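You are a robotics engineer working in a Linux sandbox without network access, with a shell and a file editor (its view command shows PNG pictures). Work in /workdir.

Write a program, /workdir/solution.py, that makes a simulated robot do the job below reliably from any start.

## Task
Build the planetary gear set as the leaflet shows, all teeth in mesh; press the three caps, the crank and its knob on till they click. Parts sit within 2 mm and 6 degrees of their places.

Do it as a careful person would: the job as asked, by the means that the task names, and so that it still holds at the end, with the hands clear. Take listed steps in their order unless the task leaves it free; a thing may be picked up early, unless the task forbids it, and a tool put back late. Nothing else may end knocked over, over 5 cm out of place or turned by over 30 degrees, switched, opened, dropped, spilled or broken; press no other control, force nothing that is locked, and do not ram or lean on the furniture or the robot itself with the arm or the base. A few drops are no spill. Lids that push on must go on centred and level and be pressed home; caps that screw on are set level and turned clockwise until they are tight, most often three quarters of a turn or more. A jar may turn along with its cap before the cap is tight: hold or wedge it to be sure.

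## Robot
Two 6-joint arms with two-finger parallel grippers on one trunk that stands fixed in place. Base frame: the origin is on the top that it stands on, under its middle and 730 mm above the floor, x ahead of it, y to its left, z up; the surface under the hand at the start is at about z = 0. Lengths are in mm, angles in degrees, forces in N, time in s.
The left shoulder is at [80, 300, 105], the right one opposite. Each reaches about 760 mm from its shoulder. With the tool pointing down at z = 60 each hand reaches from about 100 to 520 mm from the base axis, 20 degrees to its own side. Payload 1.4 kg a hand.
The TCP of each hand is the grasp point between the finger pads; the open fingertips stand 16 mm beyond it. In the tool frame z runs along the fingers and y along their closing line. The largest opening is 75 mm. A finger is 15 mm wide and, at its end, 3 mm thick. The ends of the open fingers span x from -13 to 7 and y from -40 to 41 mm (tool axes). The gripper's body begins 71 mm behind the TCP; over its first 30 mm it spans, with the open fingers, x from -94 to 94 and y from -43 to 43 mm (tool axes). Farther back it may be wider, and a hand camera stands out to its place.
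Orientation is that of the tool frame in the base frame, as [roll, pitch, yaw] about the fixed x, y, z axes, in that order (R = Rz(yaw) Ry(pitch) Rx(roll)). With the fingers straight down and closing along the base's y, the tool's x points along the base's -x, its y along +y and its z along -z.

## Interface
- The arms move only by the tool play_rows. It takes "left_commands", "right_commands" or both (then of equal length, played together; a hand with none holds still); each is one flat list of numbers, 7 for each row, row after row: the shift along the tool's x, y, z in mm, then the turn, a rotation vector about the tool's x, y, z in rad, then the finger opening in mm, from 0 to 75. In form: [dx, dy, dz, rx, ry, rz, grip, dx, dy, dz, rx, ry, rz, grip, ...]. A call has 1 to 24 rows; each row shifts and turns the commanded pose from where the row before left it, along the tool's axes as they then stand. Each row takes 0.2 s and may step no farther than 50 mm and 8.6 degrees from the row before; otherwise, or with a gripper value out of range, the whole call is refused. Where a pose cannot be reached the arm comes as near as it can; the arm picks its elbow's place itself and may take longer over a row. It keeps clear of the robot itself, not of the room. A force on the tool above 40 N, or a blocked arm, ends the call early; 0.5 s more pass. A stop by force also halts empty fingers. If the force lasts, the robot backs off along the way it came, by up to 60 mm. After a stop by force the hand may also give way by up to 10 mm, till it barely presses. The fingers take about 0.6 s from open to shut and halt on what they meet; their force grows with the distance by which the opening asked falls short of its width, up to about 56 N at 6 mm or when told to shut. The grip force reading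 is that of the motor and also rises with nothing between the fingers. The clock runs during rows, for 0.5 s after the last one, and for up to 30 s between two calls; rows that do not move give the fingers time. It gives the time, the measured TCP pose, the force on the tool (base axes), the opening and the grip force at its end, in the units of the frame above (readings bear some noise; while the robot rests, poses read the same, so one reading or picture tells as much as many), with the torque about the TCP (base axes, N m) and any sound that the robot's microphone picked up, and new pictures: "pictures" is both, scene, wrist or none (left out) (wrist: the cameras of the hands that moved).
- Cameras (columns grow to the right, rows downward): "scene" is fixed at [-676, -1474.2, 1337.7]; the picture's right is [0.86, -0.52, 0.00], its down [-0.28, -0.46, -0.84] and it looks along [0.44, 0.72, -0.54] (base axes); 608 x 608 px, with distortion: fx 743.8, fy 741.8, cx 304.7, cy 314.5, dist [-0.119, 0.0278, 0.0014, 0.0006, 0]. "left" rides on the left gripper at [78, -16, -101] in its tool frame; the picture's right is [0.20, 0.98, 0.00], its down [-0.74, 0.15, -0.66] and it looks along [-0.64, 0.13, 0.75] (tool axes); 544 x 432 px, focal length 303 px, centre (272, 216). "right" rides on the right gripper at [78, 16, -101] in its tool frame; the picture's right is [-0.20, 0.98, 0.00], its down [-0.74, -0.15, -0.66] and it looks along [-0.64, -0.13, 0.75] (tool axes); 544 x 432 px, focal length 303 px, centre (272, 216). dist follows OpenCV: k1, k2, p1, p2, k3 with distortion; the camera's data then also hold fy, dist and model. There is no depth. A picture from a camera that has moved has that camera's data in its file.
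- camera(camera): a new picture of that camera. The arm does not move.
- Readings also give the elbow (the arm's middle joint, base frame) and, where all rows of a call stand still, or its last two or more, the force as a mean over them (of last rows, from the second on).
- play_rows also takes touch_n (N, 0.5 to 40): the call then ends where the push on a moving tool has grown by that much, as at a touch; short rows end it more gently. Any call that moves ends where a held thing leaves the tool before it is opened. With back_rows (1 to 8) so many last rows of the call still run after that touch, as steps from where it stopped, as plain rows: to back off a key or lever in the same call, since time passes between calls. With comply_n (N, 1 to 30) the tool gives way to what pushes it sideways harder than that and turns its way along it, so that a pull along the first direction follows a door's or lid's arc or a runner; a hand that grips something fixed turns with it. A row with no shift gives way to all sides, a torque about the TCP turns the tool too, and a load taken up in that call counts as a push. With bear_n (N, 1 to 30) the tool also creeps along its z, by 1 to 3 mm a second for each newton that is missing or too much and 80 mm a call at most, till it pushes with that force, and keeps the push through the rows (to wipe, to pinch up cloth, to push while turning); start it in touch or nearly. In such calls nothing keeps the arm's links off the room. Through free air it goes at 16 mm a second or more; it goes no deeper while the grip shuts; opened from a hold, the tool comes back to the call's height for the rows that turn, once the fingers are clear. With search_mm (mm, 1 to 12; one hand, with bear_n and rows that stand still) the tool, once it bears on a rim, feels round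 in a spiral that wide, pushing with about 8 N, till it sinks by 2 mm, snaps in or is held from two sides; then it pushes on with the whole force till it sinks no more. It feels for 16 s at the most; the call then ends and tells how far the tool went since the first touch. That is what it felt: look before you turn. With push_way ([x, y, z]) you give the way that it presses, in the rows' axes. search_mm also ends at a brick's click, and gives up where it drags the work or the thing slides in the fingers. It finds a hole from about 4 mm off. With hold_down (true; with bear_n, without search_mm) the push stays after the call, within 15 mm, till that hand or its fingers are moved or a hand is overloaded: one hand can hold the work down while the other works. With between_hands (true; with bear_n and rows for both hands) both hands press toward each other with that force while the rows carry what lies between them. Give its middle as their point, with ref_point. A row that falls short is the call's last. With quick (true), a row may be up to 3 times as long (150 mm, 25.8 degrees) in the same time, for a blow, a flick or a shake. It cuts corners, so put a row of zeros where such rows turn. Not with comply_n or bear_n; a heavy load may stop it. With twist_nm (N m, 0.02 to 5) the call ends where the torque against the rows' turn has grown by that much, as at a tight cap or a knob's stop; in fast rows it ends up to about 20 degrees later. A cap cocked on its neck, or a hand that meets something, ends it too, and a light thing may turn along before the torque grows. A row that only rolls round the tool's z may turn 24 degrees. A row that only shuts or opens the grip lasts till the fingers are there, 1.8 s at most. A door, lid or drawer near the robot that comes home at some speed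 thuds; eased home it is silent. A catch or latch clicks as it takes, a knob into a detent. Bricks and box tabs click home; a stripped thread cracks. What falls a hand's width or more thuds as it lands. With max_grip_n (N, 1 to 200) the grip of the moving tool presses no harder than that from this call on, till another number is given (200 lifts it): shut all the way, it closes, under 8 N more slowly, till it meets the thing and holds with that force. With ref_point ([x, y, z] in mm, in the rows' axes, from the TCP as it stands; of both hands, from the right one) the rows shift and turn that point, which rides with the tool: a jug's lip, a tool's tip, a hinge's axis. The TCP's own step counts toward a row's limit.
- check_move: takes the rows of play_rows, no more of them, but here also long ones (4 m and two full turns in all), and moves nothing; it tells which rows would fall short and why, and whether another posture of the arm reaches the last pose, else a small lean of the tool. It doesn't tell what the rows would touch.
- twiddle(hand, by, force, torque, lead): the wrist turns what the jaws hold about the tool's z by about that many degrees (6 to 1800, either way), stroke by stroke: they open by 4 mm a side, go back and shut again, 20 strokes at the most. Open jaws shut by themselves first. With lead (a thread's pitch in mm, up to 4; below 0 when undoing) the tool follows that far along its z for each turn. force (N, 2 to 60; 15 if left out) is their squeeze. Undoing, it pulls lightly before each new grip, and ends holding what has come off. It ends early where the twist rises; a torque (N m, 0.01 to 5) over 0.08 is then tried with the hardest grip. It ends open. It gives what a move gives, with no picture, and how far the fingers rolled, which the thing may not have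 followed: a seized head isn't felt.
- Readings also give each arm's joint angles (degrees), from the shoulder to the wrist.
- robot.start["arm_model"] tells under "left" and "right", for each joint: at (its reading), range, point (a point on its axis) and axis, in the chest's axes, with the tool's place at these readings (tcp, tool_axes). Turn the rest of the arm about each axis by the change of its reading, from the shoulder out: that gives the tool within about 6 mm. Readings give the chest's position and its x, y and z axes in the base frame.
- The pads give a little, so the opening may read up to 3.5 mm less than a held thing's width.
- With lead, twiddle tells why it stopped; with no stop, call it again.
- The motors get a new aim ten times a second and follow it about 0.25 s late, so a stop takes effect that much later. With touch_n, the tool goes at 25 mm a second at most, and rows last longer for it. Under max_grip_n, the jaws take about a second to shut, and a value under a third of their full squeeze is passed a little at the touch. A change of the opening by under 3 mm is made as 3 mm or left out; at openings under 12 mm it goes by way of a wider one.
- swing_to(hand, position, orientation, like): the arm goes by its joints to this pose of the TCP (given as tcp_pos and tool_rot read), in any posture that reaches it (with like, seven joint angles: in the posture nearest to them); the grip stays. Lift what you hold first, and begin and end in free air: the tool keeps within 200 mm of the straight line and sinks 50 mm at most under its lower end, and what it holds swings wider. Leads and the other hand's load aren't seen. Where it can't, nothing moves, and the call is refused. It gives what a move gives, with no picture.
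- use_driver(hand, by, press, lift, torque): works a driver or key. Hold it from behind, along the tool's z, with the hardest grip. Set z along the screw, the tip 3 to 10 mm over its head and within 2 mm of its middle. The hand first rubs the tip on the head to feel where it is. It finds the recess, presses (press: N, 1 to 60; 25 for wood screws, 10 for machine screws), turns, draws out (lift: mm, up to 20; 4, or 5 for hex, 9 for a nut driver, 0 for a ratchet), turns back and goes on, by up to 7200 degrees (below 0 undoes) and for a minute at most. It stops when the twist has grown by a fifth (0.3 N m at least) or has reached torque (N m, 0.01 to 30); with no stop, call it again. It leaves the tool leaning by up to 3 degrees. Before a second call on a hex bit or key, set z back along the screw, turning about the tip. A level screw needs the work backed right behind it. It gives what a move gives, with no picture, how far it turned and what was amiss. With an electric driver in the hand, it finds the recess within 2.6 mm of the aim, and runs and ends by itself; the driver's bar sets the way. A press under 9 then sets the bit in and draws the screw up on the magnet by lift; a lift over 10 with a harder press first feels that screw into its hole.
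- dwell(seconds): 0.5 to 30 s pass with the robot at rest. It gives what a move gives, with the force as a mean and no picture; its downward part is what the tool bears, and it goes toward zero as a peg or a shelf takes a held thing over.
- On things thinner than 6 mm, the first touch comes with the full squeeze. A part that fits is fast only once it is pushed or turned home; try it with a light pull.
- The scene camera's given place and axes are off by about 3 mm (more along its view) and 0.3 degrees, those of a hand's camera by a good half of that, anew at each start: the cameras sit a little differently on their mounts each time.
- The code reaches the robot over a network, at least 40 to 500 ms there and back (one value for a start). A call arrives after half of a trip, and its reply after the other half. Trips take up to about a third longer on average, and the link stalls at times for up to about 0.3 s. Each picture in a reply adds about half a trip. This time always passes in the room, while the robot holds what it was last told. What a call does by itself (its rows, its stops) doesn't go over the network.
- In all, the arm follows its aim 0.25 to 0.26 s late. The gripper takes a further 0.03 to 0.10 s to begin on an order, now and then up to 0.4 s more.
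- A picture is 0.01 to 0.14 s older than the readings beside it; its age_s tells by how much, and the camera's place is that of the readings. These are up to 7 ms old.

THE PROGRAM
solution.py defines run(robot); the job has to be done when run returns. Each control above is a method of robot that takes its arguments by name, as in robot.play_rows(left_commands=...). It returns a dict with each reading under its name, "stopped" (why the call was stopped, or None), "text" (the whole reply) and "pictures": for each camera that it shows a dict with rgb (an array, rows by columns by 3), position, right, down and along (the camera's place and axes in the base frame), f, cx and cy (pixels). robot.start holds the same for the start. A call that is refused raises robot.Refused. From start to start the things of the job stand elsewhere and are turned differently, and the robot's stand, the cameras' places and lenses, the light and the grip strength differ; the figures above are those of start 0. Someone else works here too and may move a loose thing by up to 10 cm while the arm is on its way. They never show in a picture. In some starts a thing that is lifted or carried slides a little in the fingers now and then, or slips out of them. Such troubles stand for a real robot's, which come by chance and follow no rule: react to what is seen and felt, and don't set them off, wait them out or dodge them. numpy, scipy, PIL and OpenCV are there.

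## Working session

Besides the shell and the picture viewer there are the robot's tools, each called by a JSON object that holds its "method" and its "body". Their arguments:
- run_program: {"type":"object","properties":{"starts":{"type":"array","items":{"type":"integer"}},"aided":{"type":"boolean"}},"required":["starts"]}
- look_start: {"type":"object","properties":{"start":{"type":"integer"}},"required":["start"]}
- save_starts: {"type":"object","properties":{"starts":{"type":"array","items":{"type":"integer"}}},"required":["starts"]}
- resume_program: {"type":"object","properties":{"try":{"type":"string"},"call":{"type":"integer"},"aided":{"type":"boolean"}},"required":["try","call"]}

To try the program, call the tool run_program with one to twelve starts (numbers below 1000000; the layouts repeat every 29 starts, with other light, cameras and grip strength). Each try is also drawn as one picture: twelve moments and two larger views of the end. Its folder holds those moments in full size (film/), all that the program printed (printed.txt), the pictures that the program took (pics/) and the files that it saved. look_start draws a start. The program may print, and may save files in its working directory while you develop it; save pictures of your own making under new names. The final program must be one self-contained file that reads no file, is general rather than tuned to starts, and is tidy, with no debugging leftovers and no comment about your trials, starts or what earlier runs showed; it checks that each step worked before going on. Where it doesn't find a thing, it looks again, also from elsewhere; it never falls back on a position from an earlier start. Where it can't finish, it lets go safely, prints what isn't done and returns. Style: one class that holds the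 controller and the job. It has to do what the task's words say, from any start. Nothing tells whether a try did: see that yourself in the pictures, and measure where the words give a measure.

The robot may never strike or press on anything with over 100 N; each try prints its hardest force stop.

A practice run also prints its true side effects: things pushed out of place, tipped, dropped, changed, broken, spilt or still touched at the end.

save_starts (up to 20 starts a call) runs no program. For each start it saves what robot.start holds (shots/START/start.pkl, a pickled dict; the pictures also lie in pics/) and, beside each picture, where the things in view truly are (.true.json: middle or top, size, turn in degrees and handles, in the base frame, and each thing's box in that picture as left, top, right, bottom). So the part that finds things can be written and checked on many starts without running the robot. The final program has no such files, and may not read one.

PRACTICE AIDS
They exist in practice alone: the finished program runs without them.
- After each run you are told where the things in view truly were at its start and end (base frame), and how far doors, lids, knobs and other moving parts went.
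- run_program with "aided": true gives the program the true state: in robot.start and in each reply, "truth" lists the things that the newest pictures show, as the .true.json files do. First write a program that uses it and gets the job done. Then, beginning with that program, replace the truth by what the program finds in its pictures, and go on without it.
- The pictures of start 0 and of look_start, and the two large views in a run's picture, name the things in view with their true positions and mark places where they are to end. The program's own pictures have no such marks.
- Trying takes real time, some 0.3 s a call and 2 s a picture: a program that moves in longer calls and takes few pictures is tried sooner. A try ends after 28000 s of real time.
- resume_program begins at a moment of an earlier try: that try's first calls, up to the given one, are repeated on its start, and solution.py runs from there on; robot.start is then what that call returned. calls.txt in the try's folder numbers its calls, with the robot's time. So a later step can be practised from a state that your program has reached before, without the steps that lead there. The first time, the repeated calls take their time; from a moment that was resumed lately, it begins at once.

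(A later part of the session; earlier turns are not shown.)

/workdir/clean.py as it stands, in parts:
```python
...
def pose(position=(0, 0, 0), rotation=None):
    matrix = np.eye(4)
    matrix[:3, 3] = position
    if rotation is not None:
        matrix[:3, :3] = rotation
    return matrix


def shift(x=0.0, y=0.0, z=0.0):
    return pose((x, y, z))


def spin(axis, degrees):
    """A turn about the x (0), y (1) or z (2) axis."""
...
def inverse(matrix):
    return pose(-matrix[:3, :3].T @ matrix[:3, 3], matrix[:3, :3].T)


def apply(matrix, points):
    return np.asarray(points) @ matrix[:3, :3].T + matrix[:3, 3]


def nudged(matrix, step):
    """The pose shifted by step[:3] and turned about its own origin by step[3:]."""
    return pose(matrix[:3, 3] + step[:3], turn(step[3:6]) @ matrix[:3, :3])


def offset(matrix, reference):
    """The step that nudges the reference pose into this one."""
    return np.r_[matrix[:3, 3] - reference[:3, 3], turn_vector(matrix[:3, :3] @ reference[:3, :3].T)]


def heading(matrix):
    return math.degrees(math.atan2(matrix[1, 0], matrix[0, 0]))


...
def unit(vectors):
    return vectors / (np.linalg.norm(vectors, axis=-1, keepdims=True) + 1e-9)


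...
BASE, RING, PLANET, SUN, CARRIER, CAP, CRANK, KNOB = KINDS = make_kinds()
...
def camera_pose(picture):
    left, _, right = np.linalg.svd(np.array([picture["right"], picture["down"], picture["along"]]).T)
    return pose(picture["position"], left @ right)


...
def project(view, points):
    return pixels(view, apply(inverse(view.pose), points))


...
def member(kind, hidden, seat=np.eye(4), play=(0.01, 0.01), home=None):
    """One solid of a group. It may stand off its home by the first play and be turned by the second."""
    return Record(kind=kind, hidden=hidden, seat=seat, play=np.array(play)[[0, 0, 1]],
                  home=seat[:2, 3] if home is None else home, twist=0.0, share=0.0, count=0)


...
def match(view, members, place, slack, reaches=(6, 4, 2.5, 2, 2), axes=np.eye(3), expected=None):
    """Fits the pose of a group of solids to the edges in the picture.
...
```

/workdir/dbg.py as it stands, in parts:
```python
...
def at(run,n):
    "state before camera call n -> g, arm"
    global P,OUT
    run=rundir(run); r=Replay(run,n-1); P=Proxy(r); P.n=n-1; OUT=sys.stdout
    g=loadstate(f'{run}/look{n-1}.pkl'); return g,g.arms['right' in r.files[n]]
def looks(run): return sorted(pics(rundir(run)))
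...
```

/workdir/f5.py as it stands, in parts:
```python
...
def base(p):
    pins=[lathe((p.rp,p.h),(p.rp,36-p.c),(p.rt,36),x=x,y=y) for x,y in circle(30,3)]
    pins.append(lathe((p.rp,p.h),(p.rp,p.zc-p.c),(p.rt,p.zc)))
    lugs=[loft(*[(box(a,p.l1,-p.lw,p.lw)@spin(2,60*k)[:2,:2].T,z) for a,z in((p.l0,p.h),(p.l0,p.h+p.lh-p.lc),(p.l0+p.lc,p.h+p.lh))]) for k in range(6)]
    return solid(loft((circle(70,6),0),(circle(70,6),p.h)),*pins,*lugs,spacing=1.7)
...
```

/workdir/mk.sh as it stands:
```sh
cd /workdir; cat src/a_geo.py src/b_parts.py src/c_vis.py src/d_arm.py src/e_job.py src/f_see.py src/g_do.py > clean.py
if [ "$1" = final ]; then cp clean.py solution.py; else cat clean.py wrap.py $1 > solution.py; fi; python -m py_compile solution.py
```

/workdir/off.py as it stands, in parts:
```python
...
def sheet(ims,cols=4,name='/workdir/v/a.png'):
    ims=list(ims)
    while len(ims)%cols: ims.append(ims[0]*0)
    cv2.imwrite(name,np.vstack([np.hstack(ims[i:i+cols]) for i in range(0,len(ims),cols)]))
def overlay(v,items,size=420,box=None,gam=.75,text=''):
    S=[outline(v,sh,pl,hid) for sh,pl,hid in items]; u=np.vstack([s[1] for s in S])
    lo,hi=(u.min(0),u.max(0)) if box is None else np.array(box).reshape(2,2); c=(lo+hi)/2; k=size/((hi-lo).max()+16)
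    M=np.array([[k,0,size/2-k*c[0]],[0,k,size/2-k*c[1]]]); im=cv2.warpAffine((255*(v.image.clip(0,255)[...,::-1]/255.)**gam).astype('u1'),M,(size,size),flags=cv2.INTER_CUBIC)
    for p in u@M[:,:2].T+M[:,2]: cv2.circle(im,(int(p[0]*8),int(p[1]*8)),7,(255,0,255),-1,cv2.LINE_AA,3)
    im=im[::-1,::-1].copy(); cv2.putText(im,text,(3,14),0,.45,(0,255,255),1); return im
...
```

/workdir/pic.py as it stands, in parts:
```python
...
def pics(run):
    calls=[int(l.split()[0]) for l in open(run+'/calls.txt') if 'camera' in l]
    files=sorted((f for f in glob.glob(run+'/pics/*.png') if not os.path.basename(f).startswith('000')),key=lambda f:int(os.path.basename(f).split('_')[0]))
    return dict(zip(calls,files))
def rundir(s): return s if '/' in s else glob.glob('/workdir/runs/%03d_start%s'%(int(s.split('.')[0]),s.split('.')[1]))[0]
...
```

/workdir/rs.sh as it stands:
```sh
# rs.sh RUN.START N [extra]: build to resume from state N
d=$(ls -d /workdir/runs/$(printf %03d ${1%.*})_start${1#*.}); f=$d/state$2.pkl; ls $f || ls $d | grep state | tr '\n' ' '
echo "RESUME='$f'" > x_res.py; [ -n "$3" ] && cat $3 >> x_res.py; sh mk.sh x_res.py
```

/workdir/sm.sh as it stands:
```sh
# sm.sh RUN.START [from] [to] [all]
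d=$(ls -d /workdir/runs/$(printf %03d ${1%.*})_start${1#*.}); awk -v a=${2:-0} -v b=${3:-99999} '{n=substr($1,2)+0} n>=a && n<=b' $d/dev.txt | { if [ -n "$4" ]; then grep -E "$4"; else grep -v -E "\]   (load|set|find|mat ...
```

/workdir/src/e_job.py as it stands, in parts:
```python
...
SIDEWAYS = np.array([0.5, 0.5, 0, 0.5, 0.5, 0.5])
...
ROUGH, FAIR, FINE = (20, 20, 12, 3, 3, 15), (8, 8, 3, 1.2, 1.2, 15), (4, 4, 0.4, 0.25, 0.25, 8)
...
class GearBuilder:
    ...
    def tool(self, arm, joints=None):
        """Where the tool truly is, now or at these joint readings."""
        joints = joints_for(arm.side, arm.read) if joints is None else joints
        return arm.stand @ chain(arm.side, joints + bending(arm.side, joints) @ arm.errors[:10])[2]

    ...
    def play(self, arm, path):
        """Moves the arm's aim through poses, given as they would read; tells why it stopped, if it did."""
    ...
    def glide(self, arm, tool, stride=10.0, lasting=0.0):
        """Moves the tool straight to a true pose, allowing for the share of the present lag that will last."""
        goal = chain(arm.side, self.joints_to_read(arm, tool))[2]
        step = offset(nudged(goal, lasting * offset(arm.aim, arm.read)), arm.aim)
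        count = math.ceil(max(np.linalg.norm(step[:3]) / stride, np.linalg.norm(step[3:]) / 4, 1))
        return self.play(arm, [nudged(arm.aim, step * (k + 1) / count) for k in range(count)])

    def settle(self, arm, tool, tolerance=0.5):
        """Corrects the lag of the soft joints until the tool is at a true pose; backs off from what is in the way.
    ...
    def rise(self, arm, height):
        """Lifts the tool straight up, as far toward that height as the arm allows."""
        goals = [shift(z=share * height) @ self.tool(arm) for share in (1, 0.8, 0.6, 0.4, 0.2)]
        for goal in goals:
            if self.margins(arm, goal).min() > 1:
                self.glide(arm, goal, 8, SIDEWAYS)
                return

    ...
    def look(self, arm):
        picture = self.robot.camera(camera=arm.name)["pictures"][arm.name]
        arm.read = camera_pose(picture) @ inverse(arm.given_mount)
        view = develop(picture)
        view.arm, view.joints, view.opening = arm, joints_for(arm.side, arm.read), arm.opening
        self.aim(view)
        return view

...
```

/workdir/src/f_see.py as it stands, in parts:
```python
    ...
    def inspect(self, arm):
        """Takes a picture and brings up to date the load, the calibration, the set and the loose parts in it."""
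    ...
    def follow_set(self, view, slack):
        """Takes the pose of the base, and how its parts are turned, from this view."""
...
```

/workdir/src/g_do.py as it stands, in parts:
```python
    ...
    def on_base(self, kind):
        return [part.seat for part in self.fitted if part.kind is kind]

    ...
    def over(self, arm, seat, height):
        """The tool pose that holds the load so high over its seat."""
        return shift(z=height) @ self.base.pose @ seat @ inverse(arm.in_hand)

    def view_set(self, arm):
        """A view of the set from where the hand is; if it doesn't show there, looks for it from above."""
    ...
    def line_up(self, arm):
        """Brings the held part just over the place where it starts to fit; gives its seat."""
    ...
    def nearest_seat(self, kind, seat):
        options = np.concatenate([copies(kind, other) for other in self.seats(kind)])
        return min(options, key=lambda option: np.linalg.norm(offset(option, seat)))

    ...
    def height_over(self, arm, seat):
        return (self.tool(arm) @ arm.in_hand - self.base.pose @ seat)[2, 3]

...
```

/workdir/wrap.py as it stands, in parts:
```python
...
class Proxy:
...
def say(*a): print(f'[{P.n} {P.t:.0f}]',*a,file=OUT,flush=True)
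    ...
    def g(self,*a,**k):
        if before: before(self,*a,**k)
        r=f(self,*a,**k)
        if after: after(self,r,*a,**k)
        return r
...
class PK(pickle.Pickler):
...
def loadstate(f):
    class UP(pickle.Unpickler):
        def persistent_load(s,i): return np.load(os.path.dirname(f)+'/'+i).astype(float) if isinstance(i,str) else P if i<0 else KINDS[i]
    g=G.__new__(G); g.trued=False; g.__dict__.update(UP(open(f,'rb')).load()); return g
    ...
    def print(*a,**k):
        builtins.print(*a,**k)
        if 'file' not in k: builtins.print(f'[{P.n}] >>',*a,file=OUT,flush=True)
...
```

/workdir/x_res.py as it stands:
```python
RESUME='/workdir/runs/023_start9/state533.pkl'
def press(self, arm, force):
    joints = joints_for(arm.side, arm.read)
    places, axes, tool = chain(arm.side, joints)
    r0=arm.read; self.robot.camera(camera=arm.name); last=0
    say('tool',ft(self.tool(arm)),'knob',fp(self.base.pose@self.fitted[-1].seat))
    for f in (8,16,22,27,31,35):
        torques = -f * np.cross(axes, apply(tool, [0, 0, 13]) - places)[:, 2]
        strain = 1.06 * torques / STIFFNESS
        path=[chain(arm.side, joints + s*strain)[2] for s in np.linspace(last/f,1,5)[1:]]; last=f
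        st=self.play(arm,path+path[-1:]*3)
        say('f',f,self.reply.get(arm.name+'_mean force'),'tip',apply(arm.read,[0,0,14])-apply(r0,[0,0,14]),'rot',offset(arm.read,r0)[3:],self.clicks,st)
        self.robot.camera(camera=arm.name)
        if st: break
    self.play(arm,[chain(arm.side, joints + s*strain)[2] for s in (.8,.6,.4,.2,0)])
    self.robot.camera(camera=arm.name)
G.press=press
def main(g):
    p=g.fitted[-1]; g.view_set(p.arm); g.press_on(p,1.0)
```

```bash
cd /workdir && cat > x_peck.py <<'EOF'
def main(g):
    arm=next(a for a in g.arms if a.held); kind=arm.held.kind
    seat=g.line_up(arm)
    sight = spin(2, heading(inverse(g.base.pose) @ g.tool(arm)))
    def off(): 
        o=offset(inverse(sight)@inverse(g.base.pose)@g.tool(arm)@arm.in_hand, inverse(sight)@seat); return '(%.1f %.1f %.1f)'%tuple(o[:3])
    for a,b in [(0,0),(-1.3,0),(-2.6,0),(-3.9,0),(1.3,0),(2.6,0),(0,1.5),(0,-1.5),(-1.5,1.5),(-1.5,-1.5),(-3,1.5),(-3,-1.5),(0,3),(0,-3),(1.5,1.5),(1.5,-1.5)]:
        spot=shift(*(sight[:2,:2]@[a,b]))@seat
        g.glide(arm, g.over(arm, spot, kind.entry + 3.5), 2.5)
        g.settle(arm, g.over(arm, spot, kind.entry + 3.5),0.35)
        s=off(); h=np.inf
        for k in range(9):
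            h0=h; h=g.height_over(arm,spot)
            if h<2 or (h0-h<0.5 and k>3): break
            g.glide(arm,g.over(arm,spot,h-(3 if k<3 else 6)),2.5,SIDEWAYS); s+=off()
        v=g.look(arm)
        say('PECK',a,b,s,arm.force)
        g.play(arm, [nudged(arm.read, offset(arm.aim, arm.read) / 4)])
        g.rise(arm,kind.entry+4-g.height_over(arm,spot))
        g.view_set(arm); seat=g.nearest_seat(kind,seat)
EOF
sh rs.sh 26.18 590 x_peck.py
```

```text
/workdir/runs/026_start18/state590.pkl
```

{"method": "resume_program", "body": {"try": "026_start18", "call": 590}}

```text
start 18: the program ran to its end; ended at 997 s after 260 calls; force stops 0; side effects: pg knob is still touched; picture: runs/027_start18/film.png
truly, at the start (base frame, mm): gear base middle [378.0, -29.0, 18.0], turned -2.0 degrees; ring gear middle [473.0, 120.0, 6.0], turned -176.0 degrees; planet gear middle [335.0, -152.0, 6.0], turned 84.0 degrees; planet gear middle [396.0, -249.0, 6.0], turned -6.0 degrees; planet gear middle [185.0, -75.0, 6.0], turned 67.0 degrees; sun gear middle [394.0, -170.0, 21.0], turned 29.0 degrees; planet carrier middle [355.0, 148.0, 4.0], turned -177.0 degrees; pin cap middle [514.0, -130.0, 6.0], turned 134.0 degrees; pin cap middle [233.0, 222.0, 6.0], turned 72.0 degrees; pin cap middle [246.0, 9.0, 6.0], turned -119.0 degrees; crank arm middle [595.0, -300.0, 9.0], turned -141.0 degrees; crank knob middle [345.0, -263.0, 7.0], turned -99.0 degrees; vise head middle [390.0, -355.0, 23.0], turned -98.0 degrees; square stem middle [485.0, -380.0, 60.0], turned -90.0 degrees; rotary crank middle [317.0, -369.0, 12.0], turned -80.0 degrees; brass sleeve middle [400.0, -425.0, 18.0], turned -82.0 degrees
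truly, at the end (base frame, mm): gear base middle [377.0, -25.0, 18.0], turned -2.0 degrees; ring gear middle [377.0, -25.0, 15.0], turned -153.0 degrees; planet gear middle [379.0, 5.0, 15.0], turned 133.0 degrees; planet gear middle [402.0, -42.0, 15.0], turned -79.0 degrees; planet gear middle [350.0, -39.0, 15.0], turned -79.0 degrees; sun gear middle [377.0, -25.0, 30.0], turned -153.0 degrees; planet carrier middle [377.0, -18.0, 25.0], turned -2.0 degrees; pin cap middle [402.0, -42.0, 36.0], turned -166.0 degrees; pin cap middle [378.0, 5.0, 36.0], turned -71.0 degrees; crank arm middle [361.0, -33.0, 52.0], turned -153.0 degrees; crank knob middle [348.0, -43.0, 73.0], turned -169.0 degrees; knurled nut middle [320.0, -450.0, 7.0], turned 90.0 degrees; rotary crank middle [317.0, -369.0, 12.0], turned -80.0 degrees; jaw shaft middle [305.0, -580.0, 24.0], turned 90.0 degrees; brass sleeve middle [400.0, -425.0, 18.0], turned -82.0 degrees; vise head middle [390.0, -355.0, 23.0], turned -98.0 degrees
```

```bash
cd /workdir && W=230 sh sm.sh 27.18 0 9999 "PECK|lined|>>"; cp runs/027_start18/dev.txt /tmp/d27.txt
```

```text
[607 802]   lined (-21.0,31.0,51.0 h-71.0) (341,-40,82 yaw-162 pitch-59) [ 0.27 -0.08 10.93 -0.16 -0.08  0.1 ]
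[620 812] PECK 0 0 (-0.2 0.2 13.1)(0.3 -1.0 11.0)(0.1 -0.5 9.7)(0.2 -0.7 9.0)(0.1 -0.6 6.8)(0.0 -1.1 6.3)(0.1 -0.7 6.4) [0.1 2.9 2. ]
[634 824] PECK -1.3 0 (-1.5 -0.1 12.9)(-1.0 -0.6 10.4)(-1.3 -0.8 9.6)(-0.3 0.4 8.8)(-1.9 -0.4 6.5)(-1.2 -1.5 5.8)(-2.0 -0.6 5.5) [1.  1.7 1.6]
[644 832] PECK -2.6 0 (-2.4 0.2 12.3)(-3.4 -0.8 12.7)(-2.3 1.2 10.5)(-2.7 0.7 9.4)(-2.7 -0.6 6.0)(-2.9 0.2 1.5) [-0.4  0.9  1.4]
[659 845] PECK -3.9 0 (-3.8 0.1 11.9)(-4.6 -0.4 10.5)(-4.1 -0.3 10.2)(-4.1 -0.3 10.2)(-3.1 0.6 6.6)(-4.1 -0.6 4.1)(-3.2 -0.0 -0.2) [ 0.5 -4.6 -0.5]
[677 859] PECK 1.3 0 (1.0 0.2 12.9)(1.3 -0.4 12.5)(1.1 0.2 11.6)(0.7 0.4 10.1)(0.9 -0.9 6.9)(2.5 -1.9 6.9) [-0.5 -1.5  0.7]
[696 874] PECK 2.6 0 (2.4 -0.1 12.7)(1.6 -0.8 12.0)(2.6 -0.9 12.0)(2.6 -0.3 10.8)(2.6 -1.3 7.5)(2.9 -0.8 6.7)(2.3 -1.0 6.6) [ 0.3 -0.1  2. ]
[711 886] PECK 0 1.5 (0.1 1.4 12.9)(-0.6 0.5 12.2)(-0.1 1.4 11.6)(0.3 0.8 10.8)(0.2 1.6 7.4)(-0.1 1.1 6.4)(-0.5 0.2 6.1) [-0.8 -1.2  2. ]
[723 896] PECK 0 -1.5 (-0.2 -1.3 13.1)(0.1 -2.0 12.6)(0.2 -1.6 12.3)(0.2 -0.9 10.9)(-0.1 -1.7 7.1)(0.2 -2.7 6.2)(0.5 -2.5 5.7) [ 0.  -1.   1.3]
[738 908] PECK -1.5 1.5 (-1.6 1.8 12.6)(-1.1 1.7 11.5)(-1.2 1.9 10.2)(-1.2 1.9 8.9)(-1.7 0.7 6.6)(-1.0 -0.3 6.0)(-0.6 0.1 6.1) [ 0.7 -1.2  0.4]
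[751 918] PECK -1.5 -1.5 (-1.6 -1.8 12.4)(-1.9 -2.2 12.0)(-1.4 -1.0 10.9)(-1.4 -1.5 10.8)(-1.4 -1.8 8.4)(-1.8 -2.1 6.6)(-2.2 -2.8 5.8)(-1.3 -3.7 5.7) [-0.2 -1.2  2.2]
[763 928] PECK -3 1.5 (-3.0 1.2 13.0)(-3.0 1.0 12.5)(-2.9 1.7 10.9)(-2.9 1.3 10.6)(-3.4 0.7 7.1)(-3.2 0.9 4.1)(-2.6 1.7 1.2) [-0.9 -0.4  0.4]
[783 944] PECK -3 -1.5 (-3.2 -1.2 12.1)(-4.1 -2.1 10.9)(-2.8 -1.7 9.1)(-3.8 -1.7 8.0)(-4.1 -3.8 6.1)(-2.7 -3.7 6.0) [ 0.2 -0.6  1.2]
[796 954] PECK 0 3 (-0.2 2.7 13.1)(-0.2 2.2 12.8)(-1.4 2.7 11.6)(-0.2 2.8 11.9)(-0.7 2.8 8.3)(-0.4 2.2 6.6)(-0.3 1.4 6.1)(-0.8 1.4 5.6) [-0.3  0.5  1.2]
[817 971] PECK 0 -3 (-0.3 -2.2 12.5)(-1.3 -4.6 10.9)(0.6 -3.3 9.9)(-1.5 -3.6 8.3)(0.3 -5.4 6.3)(-0.1 -5.2 6.0) [ 0.3 -2.2  1. ]
[833 984] PECK 1.5 1.5 (1.3 1.6 12.8)(1.5 0.5 12.9)(1.8 0.6 12.5)(1.7 0.8 12.3)(0.9 1.5 8.8)(1.0 1.1 6.4)(1.7 0.1 6.1) [-0.7  0.1  0.7]
[847 995] PECK 1.5 -1.5 (1.5 -1.1 13.2)(1.3 -0.7 9.9)(2.0 -1.0 8.3)(1.4 -2.1 7.1)(2.4 -2.9 6.3)(1.2 -3.0 6.6) [ 0.  -0.5  1.2]
```

```bash
cd /workdir && cat > k8.py <<'EOF'
from dbg import *
import dbg,pic
run='/workdir/runs/027_start18'
print(open(run+'/calls.txt').read()[:300]); print(sorted(os.listdir(run+'/pics'))[:5], sorted(pics(run))[:12])
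EOF
python k8.py; ls runs/027_start18 | grep look | head -12 | tr '\n' ' '
```

```text
1 2.0 s play_rows
2 2.1 s camera
3 5.1 s play_rows
4 5.2 s camera
5 8.2 s play_rows
6 8.3 s camera
7 11.1 s play_rows
8 11.2 s camera
9 14.0 s play_rows
10 14.1 s camera
11 16.7 s play_rows
12 16.8 s camera
13 21.4 s play_rows
14 21.5 s camera
15 24.9 s play_rows
16 25.0 s camera
17 26.8 s play_rows
['640_left.json', '640_left.png', '643_left.json', '643_left.png', '649_left.json'] [2, 4, 6, 8, 10, 12, 14, 16, 18, 20, 22, 24]
look592.pkl look598.pkl look600.pkl look602.pkl look619.pkl look622.pkl look633.pkl look636.pkl look643.pkl look646.pkl look658.pkl look661.pkl 
```

```bash
cd /workdir && python - <<'EOF'
s=open('pic.py').read()
s=s.replace("    return dict(zip(calls,files))","    return dict(zip(calls[len(calls)-len(files):],files))")
open('pic.py','w').write(s)
EOF
cat > k8.py <<'EOF'
from dbg import *
import dbg
run='/workdir/runs/027_start18'
F=pics(run)
def view(n):
    g=loadstate(f'{run}/look{n-1}.pkl'); arm=g.arms[0]
    f=F[n]; d=json.load(open(f[:-3]+'json')); d['rgb']=cv2.imread(f)[...,::-1].copy()
    class R: 
        def camera(s,camera): return {'pictures':{camera:d}}
    g.robot=R(); return g,arm,g.look(arm)
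if __name__=='__main__':
    ims=[]
    for n in map(int,sys.argv[1:]):
        g,arm,v=view(n)
        z=v.hand*0
        items=[(KNOB.shape,v.tool@arm.in_hand,v.hand),(CRANK.shape,g.base.pose@g.on_base(CRANK)[0],v.hand)]
        c=project(v,apply(v.tool,[0,0,14])); ims.append(overlay(v,items,520,np.r_[c-40,c+40],.6,f'{n}'))
    sheet(ims,3)
EOF
python k8.py 593 603 620 644 659 662
```

```text
Traceback (most recent call last):
  File "/workdir/k8.py", line 14, in <module>
    g,arm,v=view(n)
            ~~~~^^^
  File "/workdir/k8.py", line 10, in view
    g.robot=R(); return g,arm,g.look(arm)
                              ~~~~~~^^^^^
  File "<string>", line 1924, in g
  File "<string>", line 1965, in <lambda>
  File "<string>", line 1964, in ckpt
AttributeError: 'NoneType' object has no attribute 'r'
```

View /workdir/v/a.png

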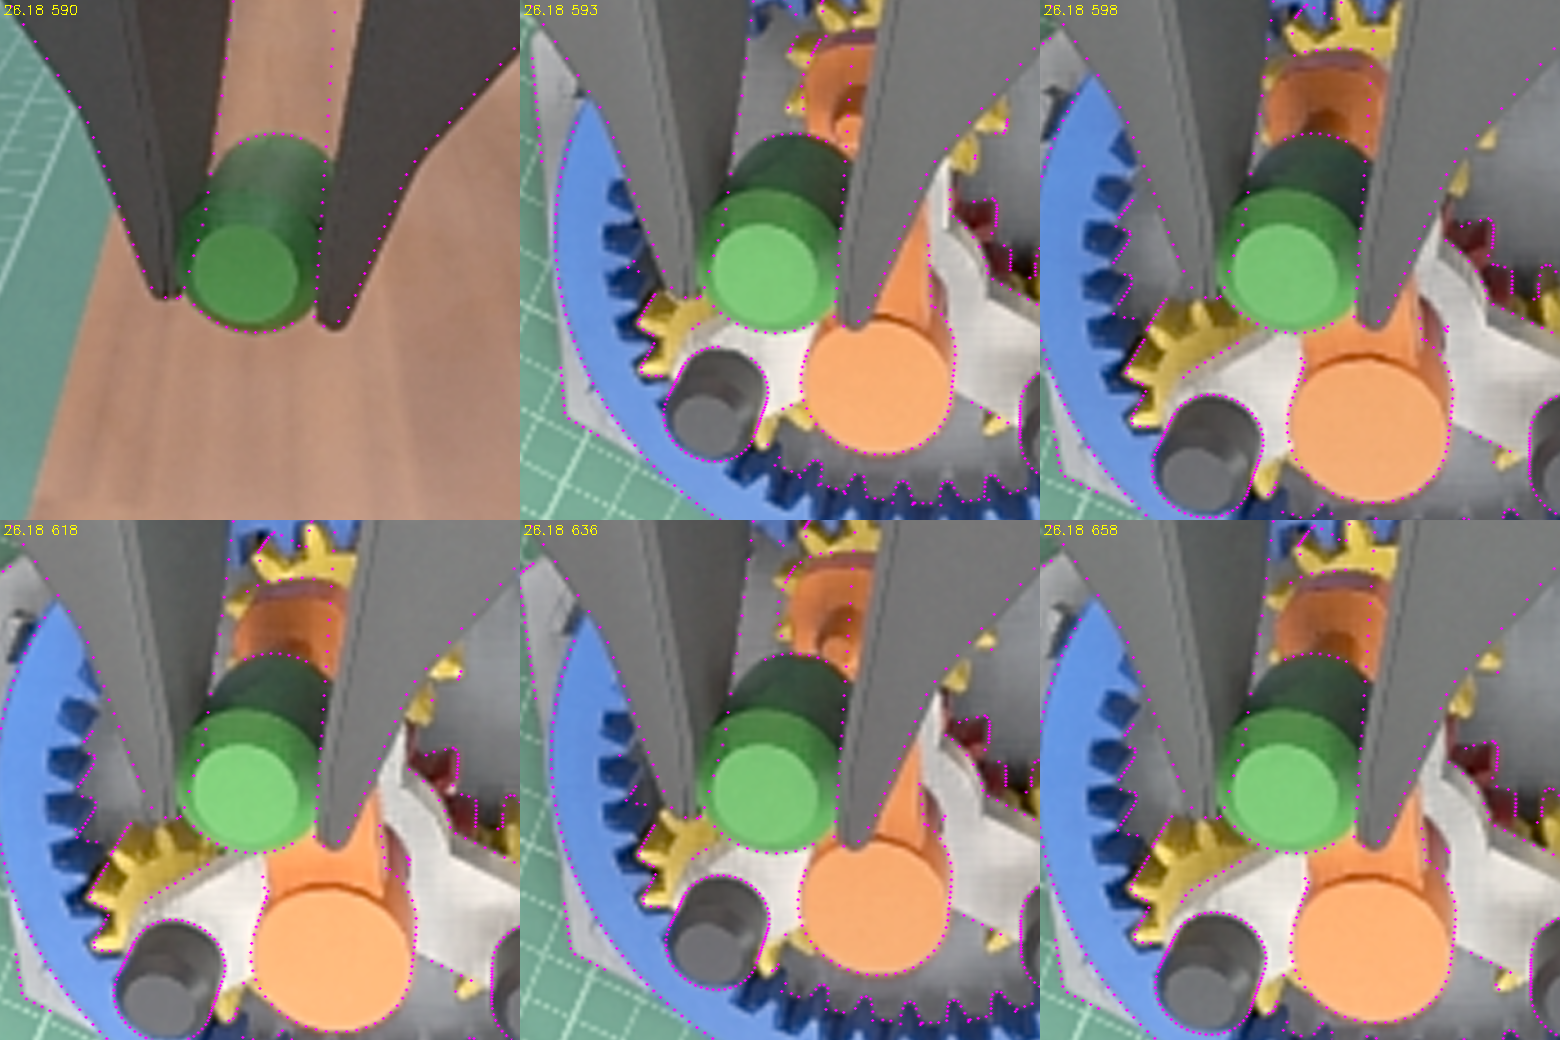

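```bash
cd /workdir && sed -i 's/^F=pics(run)/F=pics(run); dbg.ckpt=lambda *a:None/' k8.py && python k8.py 593 603 620 644 659 662 && python - <<'EOF'
import cv2
a=cv2.imread('/workdir/v/a.png'); cv2.imwrite('/workdir/v/a.png',cv2.resize(a,None,fx=.8,fy=.8,interpolation=cv2.INTER_AREA))
EOF
```

```text
(no output)
```

View /workdir/v/a.png

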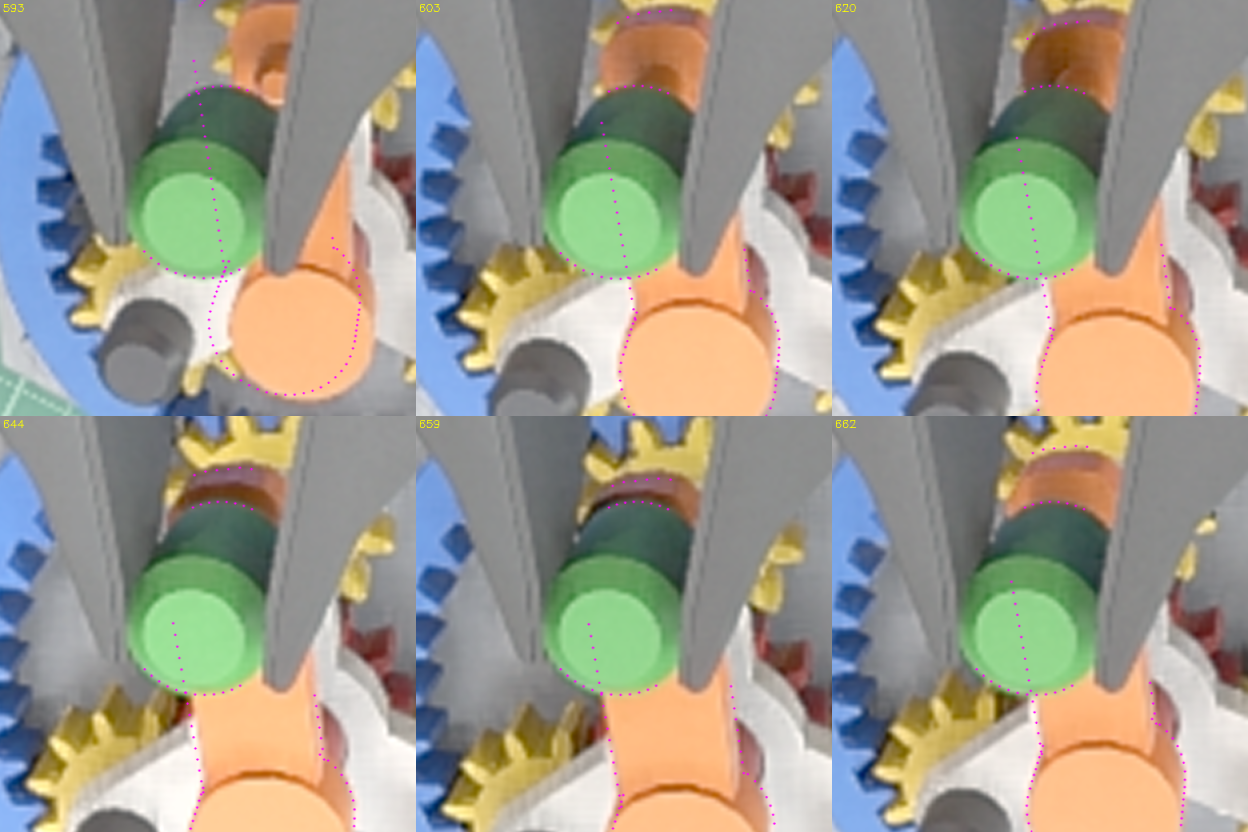

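```bash
cd /workdir && ls runs/026_start16 | grep -v -E "look|state|room"; ls runs/026_start16/film | head -30 | tr '\n' ' '; for s in 16 17 19 20 21; do sh sm.sh 26.$s 0 9999 "lined .*51.0|TURN|turned|SEAT crank knob" | cut -c1-100; done
```

```text
calls.txt
dev.txt
film
film.png
log.pkl
pics
printed.txt
solution.py
00_0s.png 01_24s.png 02_62s.png 03_107s.png 04_156s.png 05_197s.png 06_280s.png 07_347s.png 08_485s.png 09_602s.png 10_793s.png 11_857s.png [553 767]   lined (-14.8,-34.4,51.0 h51.3) (352,75,84 yaw-133 pitch-59) [-0.03 -0.22 12.02 -0.1  -0.
[569 798] SEAT crank knob 0.8 False
[585 825] SEAT crank knob -1.1 True
[586 825] TURN 25.7
[601 849]   turned -0.1
[583 871]   lined (-19.8,32.5,51.0 h-104.3) (411,84,82 yaw85 pitch-59) [ 0.3   0.08 11.62 -0.06  0.1
[597 895] SEAT crank knob -0.1 False
[619 926] SEAT crank knob -1.2 True
[620 926] TURN 27.7
[637 949]   turned -0.2
[598 731]   lined (-21.6,-31.5,51.0 h-64.5) (467,105,83 yaw-143 pitch-56) [ 1.2   0.07 10.46  0.02  
[629 771] SEAT crank knob -1.3 True
[630 771] TURN 33.0
[652 796]   turned 1.2
[544 845]   lined (37.6,3.3,51.0 h169.4) (224,37,81 yaw62 pitch-60) [ 0.34 -0.05 11.21 -0.12 -0.09  
[595 914] SEAT crank knob -0.3 True
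[596 914] TURN 26.9
[616 946]   turned -0.2
[549 820]   lined (-14.8,34.8,51.0 h38.4) (307,162,83 yaw-125 pitch-58) [-0.01 -0.08 11.62 -0.06 -0.
[592 880] SEAT crank knob 0.0 True
[593 880] TURN 31.9
[612 910]   turned 0.6
```

```bash
cd /workdir && cat > k9.py <<'EOF'
from dbg import *
import dbg
for run in sys.argv[1:]:
    L=looks(run); out=[]
    for n in L[-7:]:
        g,arm=at(run,n); dbg.OUT=open('/dev/null','w')
        if len(g.fitted)<11: continue
        v=g.inspect(arm)
        seat=g.base.pose@g.fitted[-1].seat
        f=match(v,[member(KNOB,v.hidden)],seat,(3,3,.01,.3,.3,.1))
        f2=match(v,[member(KNOB,v.hidden)],seat,(.01,.01,3,.3,.3,.1))
        if f and f.count>25:
            o=(inverse(seat)@f.pose)[:3,3]; s=unit((inverse(seat)@v.pose)[:3,3])
            print(run,n,o.round(1),f.count,'toward cam',s.round(2),'z only %.1f'%(inverse(seat)@f2.pose)[2,3],f2.count)
EOF
python k9.py 26.16 26.17 26.19 26.20 26.21
```

```text
26.16 576 [0.  0.2 0. ] 53 toward cam [-0.4  -0.09  0.91] z only 0.0 53
26.16 585 [-0.2 -0.2 -0. ] 70 toward cam [-0.39 -0.08  0.92] z only -0.5 71
26.16 586 [-0.2 -0.1 -0. ] 70 toward cam [-0.39 -0.08  0.92] z only -0.6 70
26.16 588 [ 0.4 -0.2  0. ] 92 toward cam [ 0.08 -0.46  0.88] z only -0.7 92
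26.16 592 [ 0.8 -0.5  0. ] 91 toward cam [ 0.1  -0.54  0.84] z only -1.1 72
26.16 602 [ 0.7 -0.2 -0. ] 91 toward cam [ 0.1  -0.49  0.87] z only -0.9 64
26.17 605 [-0.3 -0.2 -0. ] 81 toward cam [ 0.53 -0.2   0.82] z only 0.3 80
26.17 619 [ 0.7 -0.3  0. ] 81 toward cam [ 0.53 -0.18  0.83] z only -1.1 82
26.17 620 [ 0.7 -0.3  0. ] 81 toward cam [ 0.53 -0.18  0.83] z only -1.1 82
26.17 622 [ 0.4 -0.3 -0. ] 92 toward cam [ 0.08 -0.47  0.88] z only -0.8 90
26.17 629 [ 0.4 -0.6 -0. ] 92 toward cam [ 0.09 -0.52  0.85] z only -1.0 85
26.17 635 [ 0.5 -0.5 -0. ] 32 toward cam [ 0.09 -0.53  0.84] z only -0.8 31
26.17 638 [ 0.4 -0.5 -0. ] 92 toward cam [ 0.09 -0.47  0.88] z only -1.1 92
26.19 629 [-0.2 -0.5  0. ] 75 toward cam [-0.13 -0.26  0.96] z only -1.9 76
26.19 630 [-0.2 -0.4 -0. ] 75 toward cam [-0.13 -0.26  0.96] z only -1.8 77
26.19 632 [ 0.1 -0.  -0. ] 81 toward cam [-0.56 -0.07  0.83] z only -0.1 81
26.19 639 [-0.1 -0.1 -0. ] 79 toward cam [-0.64 -0.1   0.76] z only -0.2 78
26.19 653 [ 0.  -0.4  0. ] 81 toward cam [-0.58 -0.1   0.81] z only -0.9 68
26.20 595 [ 0.   0.1 -0. ] 76 toward cam [-0.37  0.23  0.9 ] z only -0.1 75
26.20 596 [ 0.1  0.1 -0. ] 77 toward cam [-0.37  0.23  0.9 ] z only -0.1 76
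26.20 599 [ 0.7 -0.1 -0. ] 92 toward cam [ 0.31 -0.34  0.89] z only -1.1 92
26.20 604 [ 0.6 -0.4 -0. ] 91 toward cam [ 0.35 -0.4   0.85] z only -1.1 92
26.20 614 [ 0.7 -0.5  0. ] 26 toward cam [ 0.35 -0.41  0.84] z only -1.3 25
26.20 617 [ 0.5 -0.5  0. ] 92 toward cam [ 0.32 -0.36  0.87] z only -1.2 91
26.21 592 [ 0.  -0.1 -0. ] 72 toward cam [-0.24  0.26  0.94] z only 0.2 72
26.21 593 [ 0.  -0.1 -0. ] 71 toward cam [-0.24  0.26  0.94] z only 0.2 71
26.21 596 [ 0.6 -0.3 -0. ] 92 toward cam [ 0.22 -0.41  0.88] z only -1.0 91
26.21 600 [ 0.7 -0.4 -0. ] 92 toward cam [ 0.23 -0.46  0.86] z only -1.2 84
26.21 610 [ 0.5 -0.3  0. ] 29 toward cam [ 0.24 -0.46  0.85] z only -0.8 28
26.21 613 [ 0.5 -0.2  0. ] 89 toward cam [ 0.21 -0.42  0.88] z only -0.6 89
```

```bash
cd /workdir && cat > k10.py <<'EOF'
from k8 import *
for n in (603,620,644,659):
    g,arm,v=view(n); dbg.OUT=open('/dev/null','w')
    c=g.base.pose@g.on_base(CRANK)[0]
    k=inverse(c)@v.tool@arm.in_hand
    print(n,'f',v.focal,'cam in crank',(inverse(c)@v.pose)[:3,3],'knob foot',k[:3,3],'axis',k[:3,2])
    g.follow_set(v,FAIR); g.follow_set(v,FINE); c=g.base.pose@g.on_base(CRANK)[0]; k=inverse(c)@v.tool@arm.in_hand
    print('   refit: knob foot',k[:3,3],'axis',k[:3,2],'crank seat',g.on_base(CRANK)[0][:3,3])
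print('in hand',inverse(arm.in_hand)[:3,3], 'knob foot in tool', arm.in_hand[:3,3], 'gripped',arm.gripped[:3,3],arm.gripped[:3,2],arm.in_hand[:3,2], offset(arm.mount,arm.given_mount))
EOF
python k10.py
```

```text
603 f [302.6 302.6] cam in crank [ 86.13 -29.05 157.73] knob foot [36.38 -0.05 21.04] axis [ 0. -0.  1.]Traceback (most recent call last):
  File "/workdir/k10.py", line 7, in <module>
    g.follow_set(v,FAIR); g.follow_set(v,FINE); c=g.base.pose@g.on_base(CRANK)[0]; k=inverse(c)@v.tool@arm.in_hand
                          ~~~~~~~~~~~~^^^^^^^^
  File "<string>", line 1926, in g
  File "<string>", line 1939, in <lambda>
  File "<string>", line 1918, in say
AttributeError: 'NoneType' object has no attribute 'n'
```

```bash
cd /workdir && sed -i 's/dbg.ckpt=lambda \*a:None/dbg.ckpt=lambda *a:None; dbg.say=lambda *a:None/' k8.py && python k10.py; sed -n '/^def overlay/,/^def /p' off.py
```

```text
603 f [302.6 302.6] cam in crank [ 86.13 -29.05 157.73] knob foot [36.38 -0.05 21.04] axis [ 0. -0.  1.]
   refit: knob foot [35.71 -0.05 21.08] axis [ 0. -0.  1.] crank seat [ 0.28 -0.49 42.  ]
620 f [302.6 302.6] cam in crank [ 87.65 -29.   152.04] knob foot [36.59  0.74 15.99] axis [ 0.01 -0.01  1.  ]
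   refit: knob foot [35.3   1.31 16.72] axis [ 0.01 -0.01  1.  ] crank seat [-0.02 -0.14 42.  ]
644 f [302.6 302.6] cam in crank [ 88.7  -29.33 148.29] knob foot [38.86 -0.94 11.51] axis [0. 0. 1.]
   refit: knob foot [38.22 -0.04 11.75] axis [ 0. -0.  1.] crank seat [ 0.25 -0.51 42.  ]
659 f [302.6 302.6] cam in crank [ 89.48 -29.15 145.97] knob foot [39.56 -0.42  9.28] axis [ 0. -0.  1.]
   refit: knob foot [38.91 -0.46  9.41] axis [-0. -0.  1.] crank seat [ 0.03 -0.25 42.  ]
in hand [-9.71  0.22 19.64] knob foot in tool [-11.86   0.36  18.42] gripped [-12.51   0.    18.19] [ 0.86  0.   -0.5 ] [ 0.86 -0.01 -0.51] [-0.64  0.56  2.93  0.14  0.03 -0.06]
def overlay(v,items,size=420,box=None,gam=.75,text=''):
    S=[outline(v,sh,pl,hid) for sh,pl,hid in items]; u=np.vstack([s[1] for s in S])
    lo,hi=(u.min(0),u.max(0)) if box is None else np.array(box).reshape(2,2); c=(lo+hi)/2; k=size/((hi-lo).max()+16)
    M=np.array([[k,0,size/2-k*c[0]],[0,k,size/2-k*c[1]]]); im=cv2.warpAffine((255*(v.image.clip(0,255)[...,::-1]/255.)**gam).astype('u1'),M,(size,size),flags=cv2.INTER_CUBIC)
    for p in u@M[:,:2].T+M[:,2]: cv2.circle(im,(int(p[0]*8),int(p[1]*8)),7,(255,0,255),-1,cv2.LINE_AA,3)
    im=im[::-1,::-1].copy(); cv2.putText(im,text,(3,14),0,.45,(0,255,255),1); return im
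NAMES={'gear base':BASE,'ring gear':RING,'planet gear':PLANET,'sun gear':SUN,'planet carrier':CARRIER,'pin cap':CAP,'crank arm':CRANK,'crank knob':KNOB}
def svviews(run):
```

```bash
cd /workdir && cat > k10.py <<'EOF'
from k8 import *
for n in [k for k in F if k<800]:
    g0=loadstate(f'{run}/look{n-1}.pkl'); r0=g0.arms[0].read
    g,arm,v=view(n)
    c=g.base.pose@g.on_base(CRANK)[0]
    k0=inverse(c)@g0.tool(g0.arms[0])@arm.in_hand
    k=inverse(c)@v.tool@arm.in_hand
    g.inspect(arm); c=g.base.pose@g.on_base(CRANK)[0]; k2=inverse(c)@g.tool(arm)@arm.in_hand
    np.set_printoptions(precision=1)
    print(n,'reply',k0[:3,3]-[38,0,9],'cam',k[:3,3]-[38,0,9],'after',k2[:3,3]-[38,0,9],'age',json.load(open(F[n][:-3]+'json')).get('age_s'))
EOF
python k10.py
```

```text
Traceback (most recent call last):
  File "/workdir/k10.py", line 3, in <module>
    g0=loadstate(f'{run}/look{n-1}.pkl'); r0=g0.arms[0].read
  File "<string>", line 1961, in loadstate
FileNotFoundError: [Errno 2] No such file or directory: '/workdir/runs/027_start18/look589.pkl'
```

```bash
cd /workdir && sed -i 's/if k<800/if 591<k<800/' k10.py; python k10.py
```

```text
593 reply [-1.1 -1.2 22.5] cam [-3.4 -0.9 23.5] after [-1.5  3.6 24.1] age 0.034
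599 reply [-0.1 -0.4 11.3] cam [-2.  -0.3 12.1] after [-2.4 -0.7 12. ] age 0.031
601 reply [ 0.2  0.  11.3] cam [-1.8 -0.  12.2] after [-2.3 -0.1 12.4] age 0.04
603 reply [ 0.3  0.1 11.3] cam [-1.6 -0.  12. ] after [-2.3 -0.5 12.1] age 0.042
620 reply [0.1 0.7 6.4] cam [-1.4  0.7  7. ] after [-2.7  1.3  7.7] age 0.037
623 reply [-1.6 -0.2  8.2] cam [-3.2 -0.   9. ] after [-2.1  1.6  8.5] age 0.039
634 reply [2.1 0.1 5.5] cam [0.3 0.1 6.2] after [-2.6  0.4  7.3] age 0.038
637 reply [ 0.9 -1.5  9. ] cam [-1.2 -1.6  9.7] after [-1.8 -2.1  9.9] age 0.041
644 reply [ 2.8 -0.9  1.5] cam [ 0.9 -0.9  2.5] after [ 0.2 -0.   2.7] age 0.04
647 reply [ 1.2 -1.7  9.1] cam [-0.1 -1.8  9.7] after [ 0.1 -0.3  9.7] age 0.052
659 reply [ 3.2 -0.6 -0.2] cam [ 1.6 -0.4  0.3] after [ 0.9 -0.5  0.4] age 0.049
662 reply [ 3.1 -1.3 11. ] cam [ 0.7 -1.5 11.7] after [ 1.2 -0.6 11.8] age 0.032
677 reply [-2.1  2.3  6.9] cam [-3.7  2.3  7.8] after [-3.9  1.6  7.7] age 0.031
680 reply [-2.7  1.6 10.6] cam [-4.8  1.5 11.5] after [-4.4  0.5 11.2] age 0.037
696 reply [-2.1  1.5  6.6] cam [-4.   1.4  7.2] after [-5.3  1.7  7.8] age 0.054
699 reply [-3.2  0.4  9.7] cam [-5.1  0.4 10.5] after [-5.5  0.3 10.4] age 0.046
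711 reply [ 0.5 -0.3  6.1] cam [-1.9 -0.4  6.9] after [-3.8 -0.5  7.6] age 0.05
714 reply [-1.6 -1.8 10.2] cam [-3.5 -1.7 11.1] after [-3.5 -1.9 10.9] age 0.042
723 reply [0.  2.5 5.7] cam [-1.7  2.6  6.6] after [-3.1  2.7  7.6] age 0.022
726 reply [-1.5  1.8 10.2] cam [-2.7  1.7 10.8] after [-2.8  1.5 11.1] age 0.048
738 reply [ 0.5 -0.2  6.1] cam [-1.3 -0.2  6.9] after [-3.4 -0.2  7.5] age 0.035
741 reply [-0.7 -1.4  9.9] cam [-2.7 -1.5 10.5] after [-2.7 -1.2 10.4] age 0.05
751 reply [2.1 3.4 5.7] cam [0.3 3.2 6.3] after [-1.8  2.1  7.3] age 0.028
754 reply [ 1.9  2.4 10.9] cam [-0.8  2.  11.6] after [-1.1  0.6 11.4] age 0.054
763 reply [ 2.1 -2.3  1.2] cam [ 0.3 -2.3  2.3] after [ 0.1 -0.2  2.7] age 0.051
766 reply [ 2.4 -3.5  9.7] cam [-0.1 -3.3 11.3] after [-0.2  0.1 11.5] age 0.047
783 reply [3.2 3.2 6. ] cam [1.3 2.9 6.9] after [0.7 2.  7.5] age 0.028
786 reply [ 2.4  1.8 10.8] cam [ 0.8  2.2 12.4] after [ 1.6  0.9 11.9] age 0.054
796 reply [ 0.5 -1.6  5.6] cam [-1.4 -1.3  6.6] after [-2.4 -1.   7.7] age 0.042
799 reply [ 0.4 -3.2  9.6] cam [-1.6 -3.  10. ] after [-2.2 -3.  10.5] age 0.051
```

```bash
cd /workdir && cat > k11.py <<'EOF'
from dbg import *
np.set_printoptions(precision=2)
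for run in sys.argv[1:]:
    L=pickle.load(open(rundir(run)+'/log.pkl','rb'))
    g=loadstate(sorted(glob.glob(rundir(run)+'/state*.pkl'))[0])
    for arm in g.arms:
        h=arm.name; O=[]; Z=[]
        for a,b in zip(L,L[1:]):
            if b.get('_name')=='camera' and b['_args']['camera']==h and a.get('_name')=='play_rows':
                r=pose(a[h+'_tcp_pos'],Rotation.from_euler('xyz',a[h+'_tool_rot'],degrees=True).as_matrix())
                c=camera_pose(b['_cam'])@inverse(arm.given_mount)
                O.append(offset(inverse(r)@c,np.eye(4))); Z.append(r[2,0])
        O=np.array(O); Z=np.array(Z)
        if len(O): print(run,h,len(O),'median',np.median(O,0),'sd',O.std(0)[:3],'| pitched',np.median(O[Z>.7],0)[:3] if (Z>.7).any() else '', arm.given_mount[:3,3])
EOF
python k11.py 26.16 26.17 26.18 26.19 26.20 26.21
```

```text
26.16 left 95 median [ 0.22 -0.25  0.02  0.   -0.02  0.03] sd [0.4  0.36 0.26] | pitched [ 1.02 -0.89  0.57] [  77.47  -15.78 -102.1 ]
26.16 right 19 median [ 0.28  0.2  -0.25  0.03 -0.01  0.02] sd [0.37 0.26 0.18] | pitched  [  77.43   15.95 -101.09]
26.17 left 90 median [-0.16  0.14  0.25  0.03  0.08 -0.02] sd [0.37 0.29 0.26] | pitched [0.44 0.16 0.83] [  77.97  -16.36 -102.07]
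26.17 right 40 median [ 0.09 -0.1  -0.21  0.07 -0.01 -0.04] sd [0.31 0.26 0.22] | pitched  [  77.63   16.08 -101.12]
26.18 left 128 median [ 1.18 -0.36  0.59 -0.    0.14 -0.05] sd [0.84 0.29 0.53] | pitched [ 1.58 -0.49  1.11] [  77.66  -15.66 -102.24]
26.18 right 47 median [-0.03  0.05  0.06  0.02  0.02 -0.03] sd [0.24 0.25 0.23] | pitched  [  77.67   16.11 -101.4 ]
26.19 left 102 median [-0.03 -0.22 -0.06 -0.    0.06  0.01] sd [0.52 0.32 0.3 ] | pitched [ 1.33 -1.02  0.81] [  77.74  -15.68 -101.78]
26.19 right 14 median [ 0.08 -0.06 -0.03 -0.01 -0.01  0.05] sd [0.21 0.3  0.17] | pitched  [  77.49   16.08 -101.27]
26.20 left 78 median [-0.12 -0.25 -0.15 -0.03  0.04  0.02] sd [0.46 0.38 0.28] | pitched [0.98 0.07 0.62] [  77.92  -15.78 -102.2 ]
26.20 right 31 median [-0.02 -0.12 -0.14  0.05  0.01 -0.05] sd [0.3  0.33 0.21] | pitched  [  77.73   16.18 -101.31]
26.21 left 88 median [-0.43 -0.66 -0.33  0.02  0.02  0.  ] sd [0.45 0.34 0.31] | pitched [ 0.49 -0.7   0.13] [  78.23  -15.66 -101.9 ]
26.21 right 27 median [-0.23  0.3   0.24 -0.05  0.03 -0.05] sd [0.3  0.3  0.23] | pitched  [  77.87   15.95 -101.51]
```

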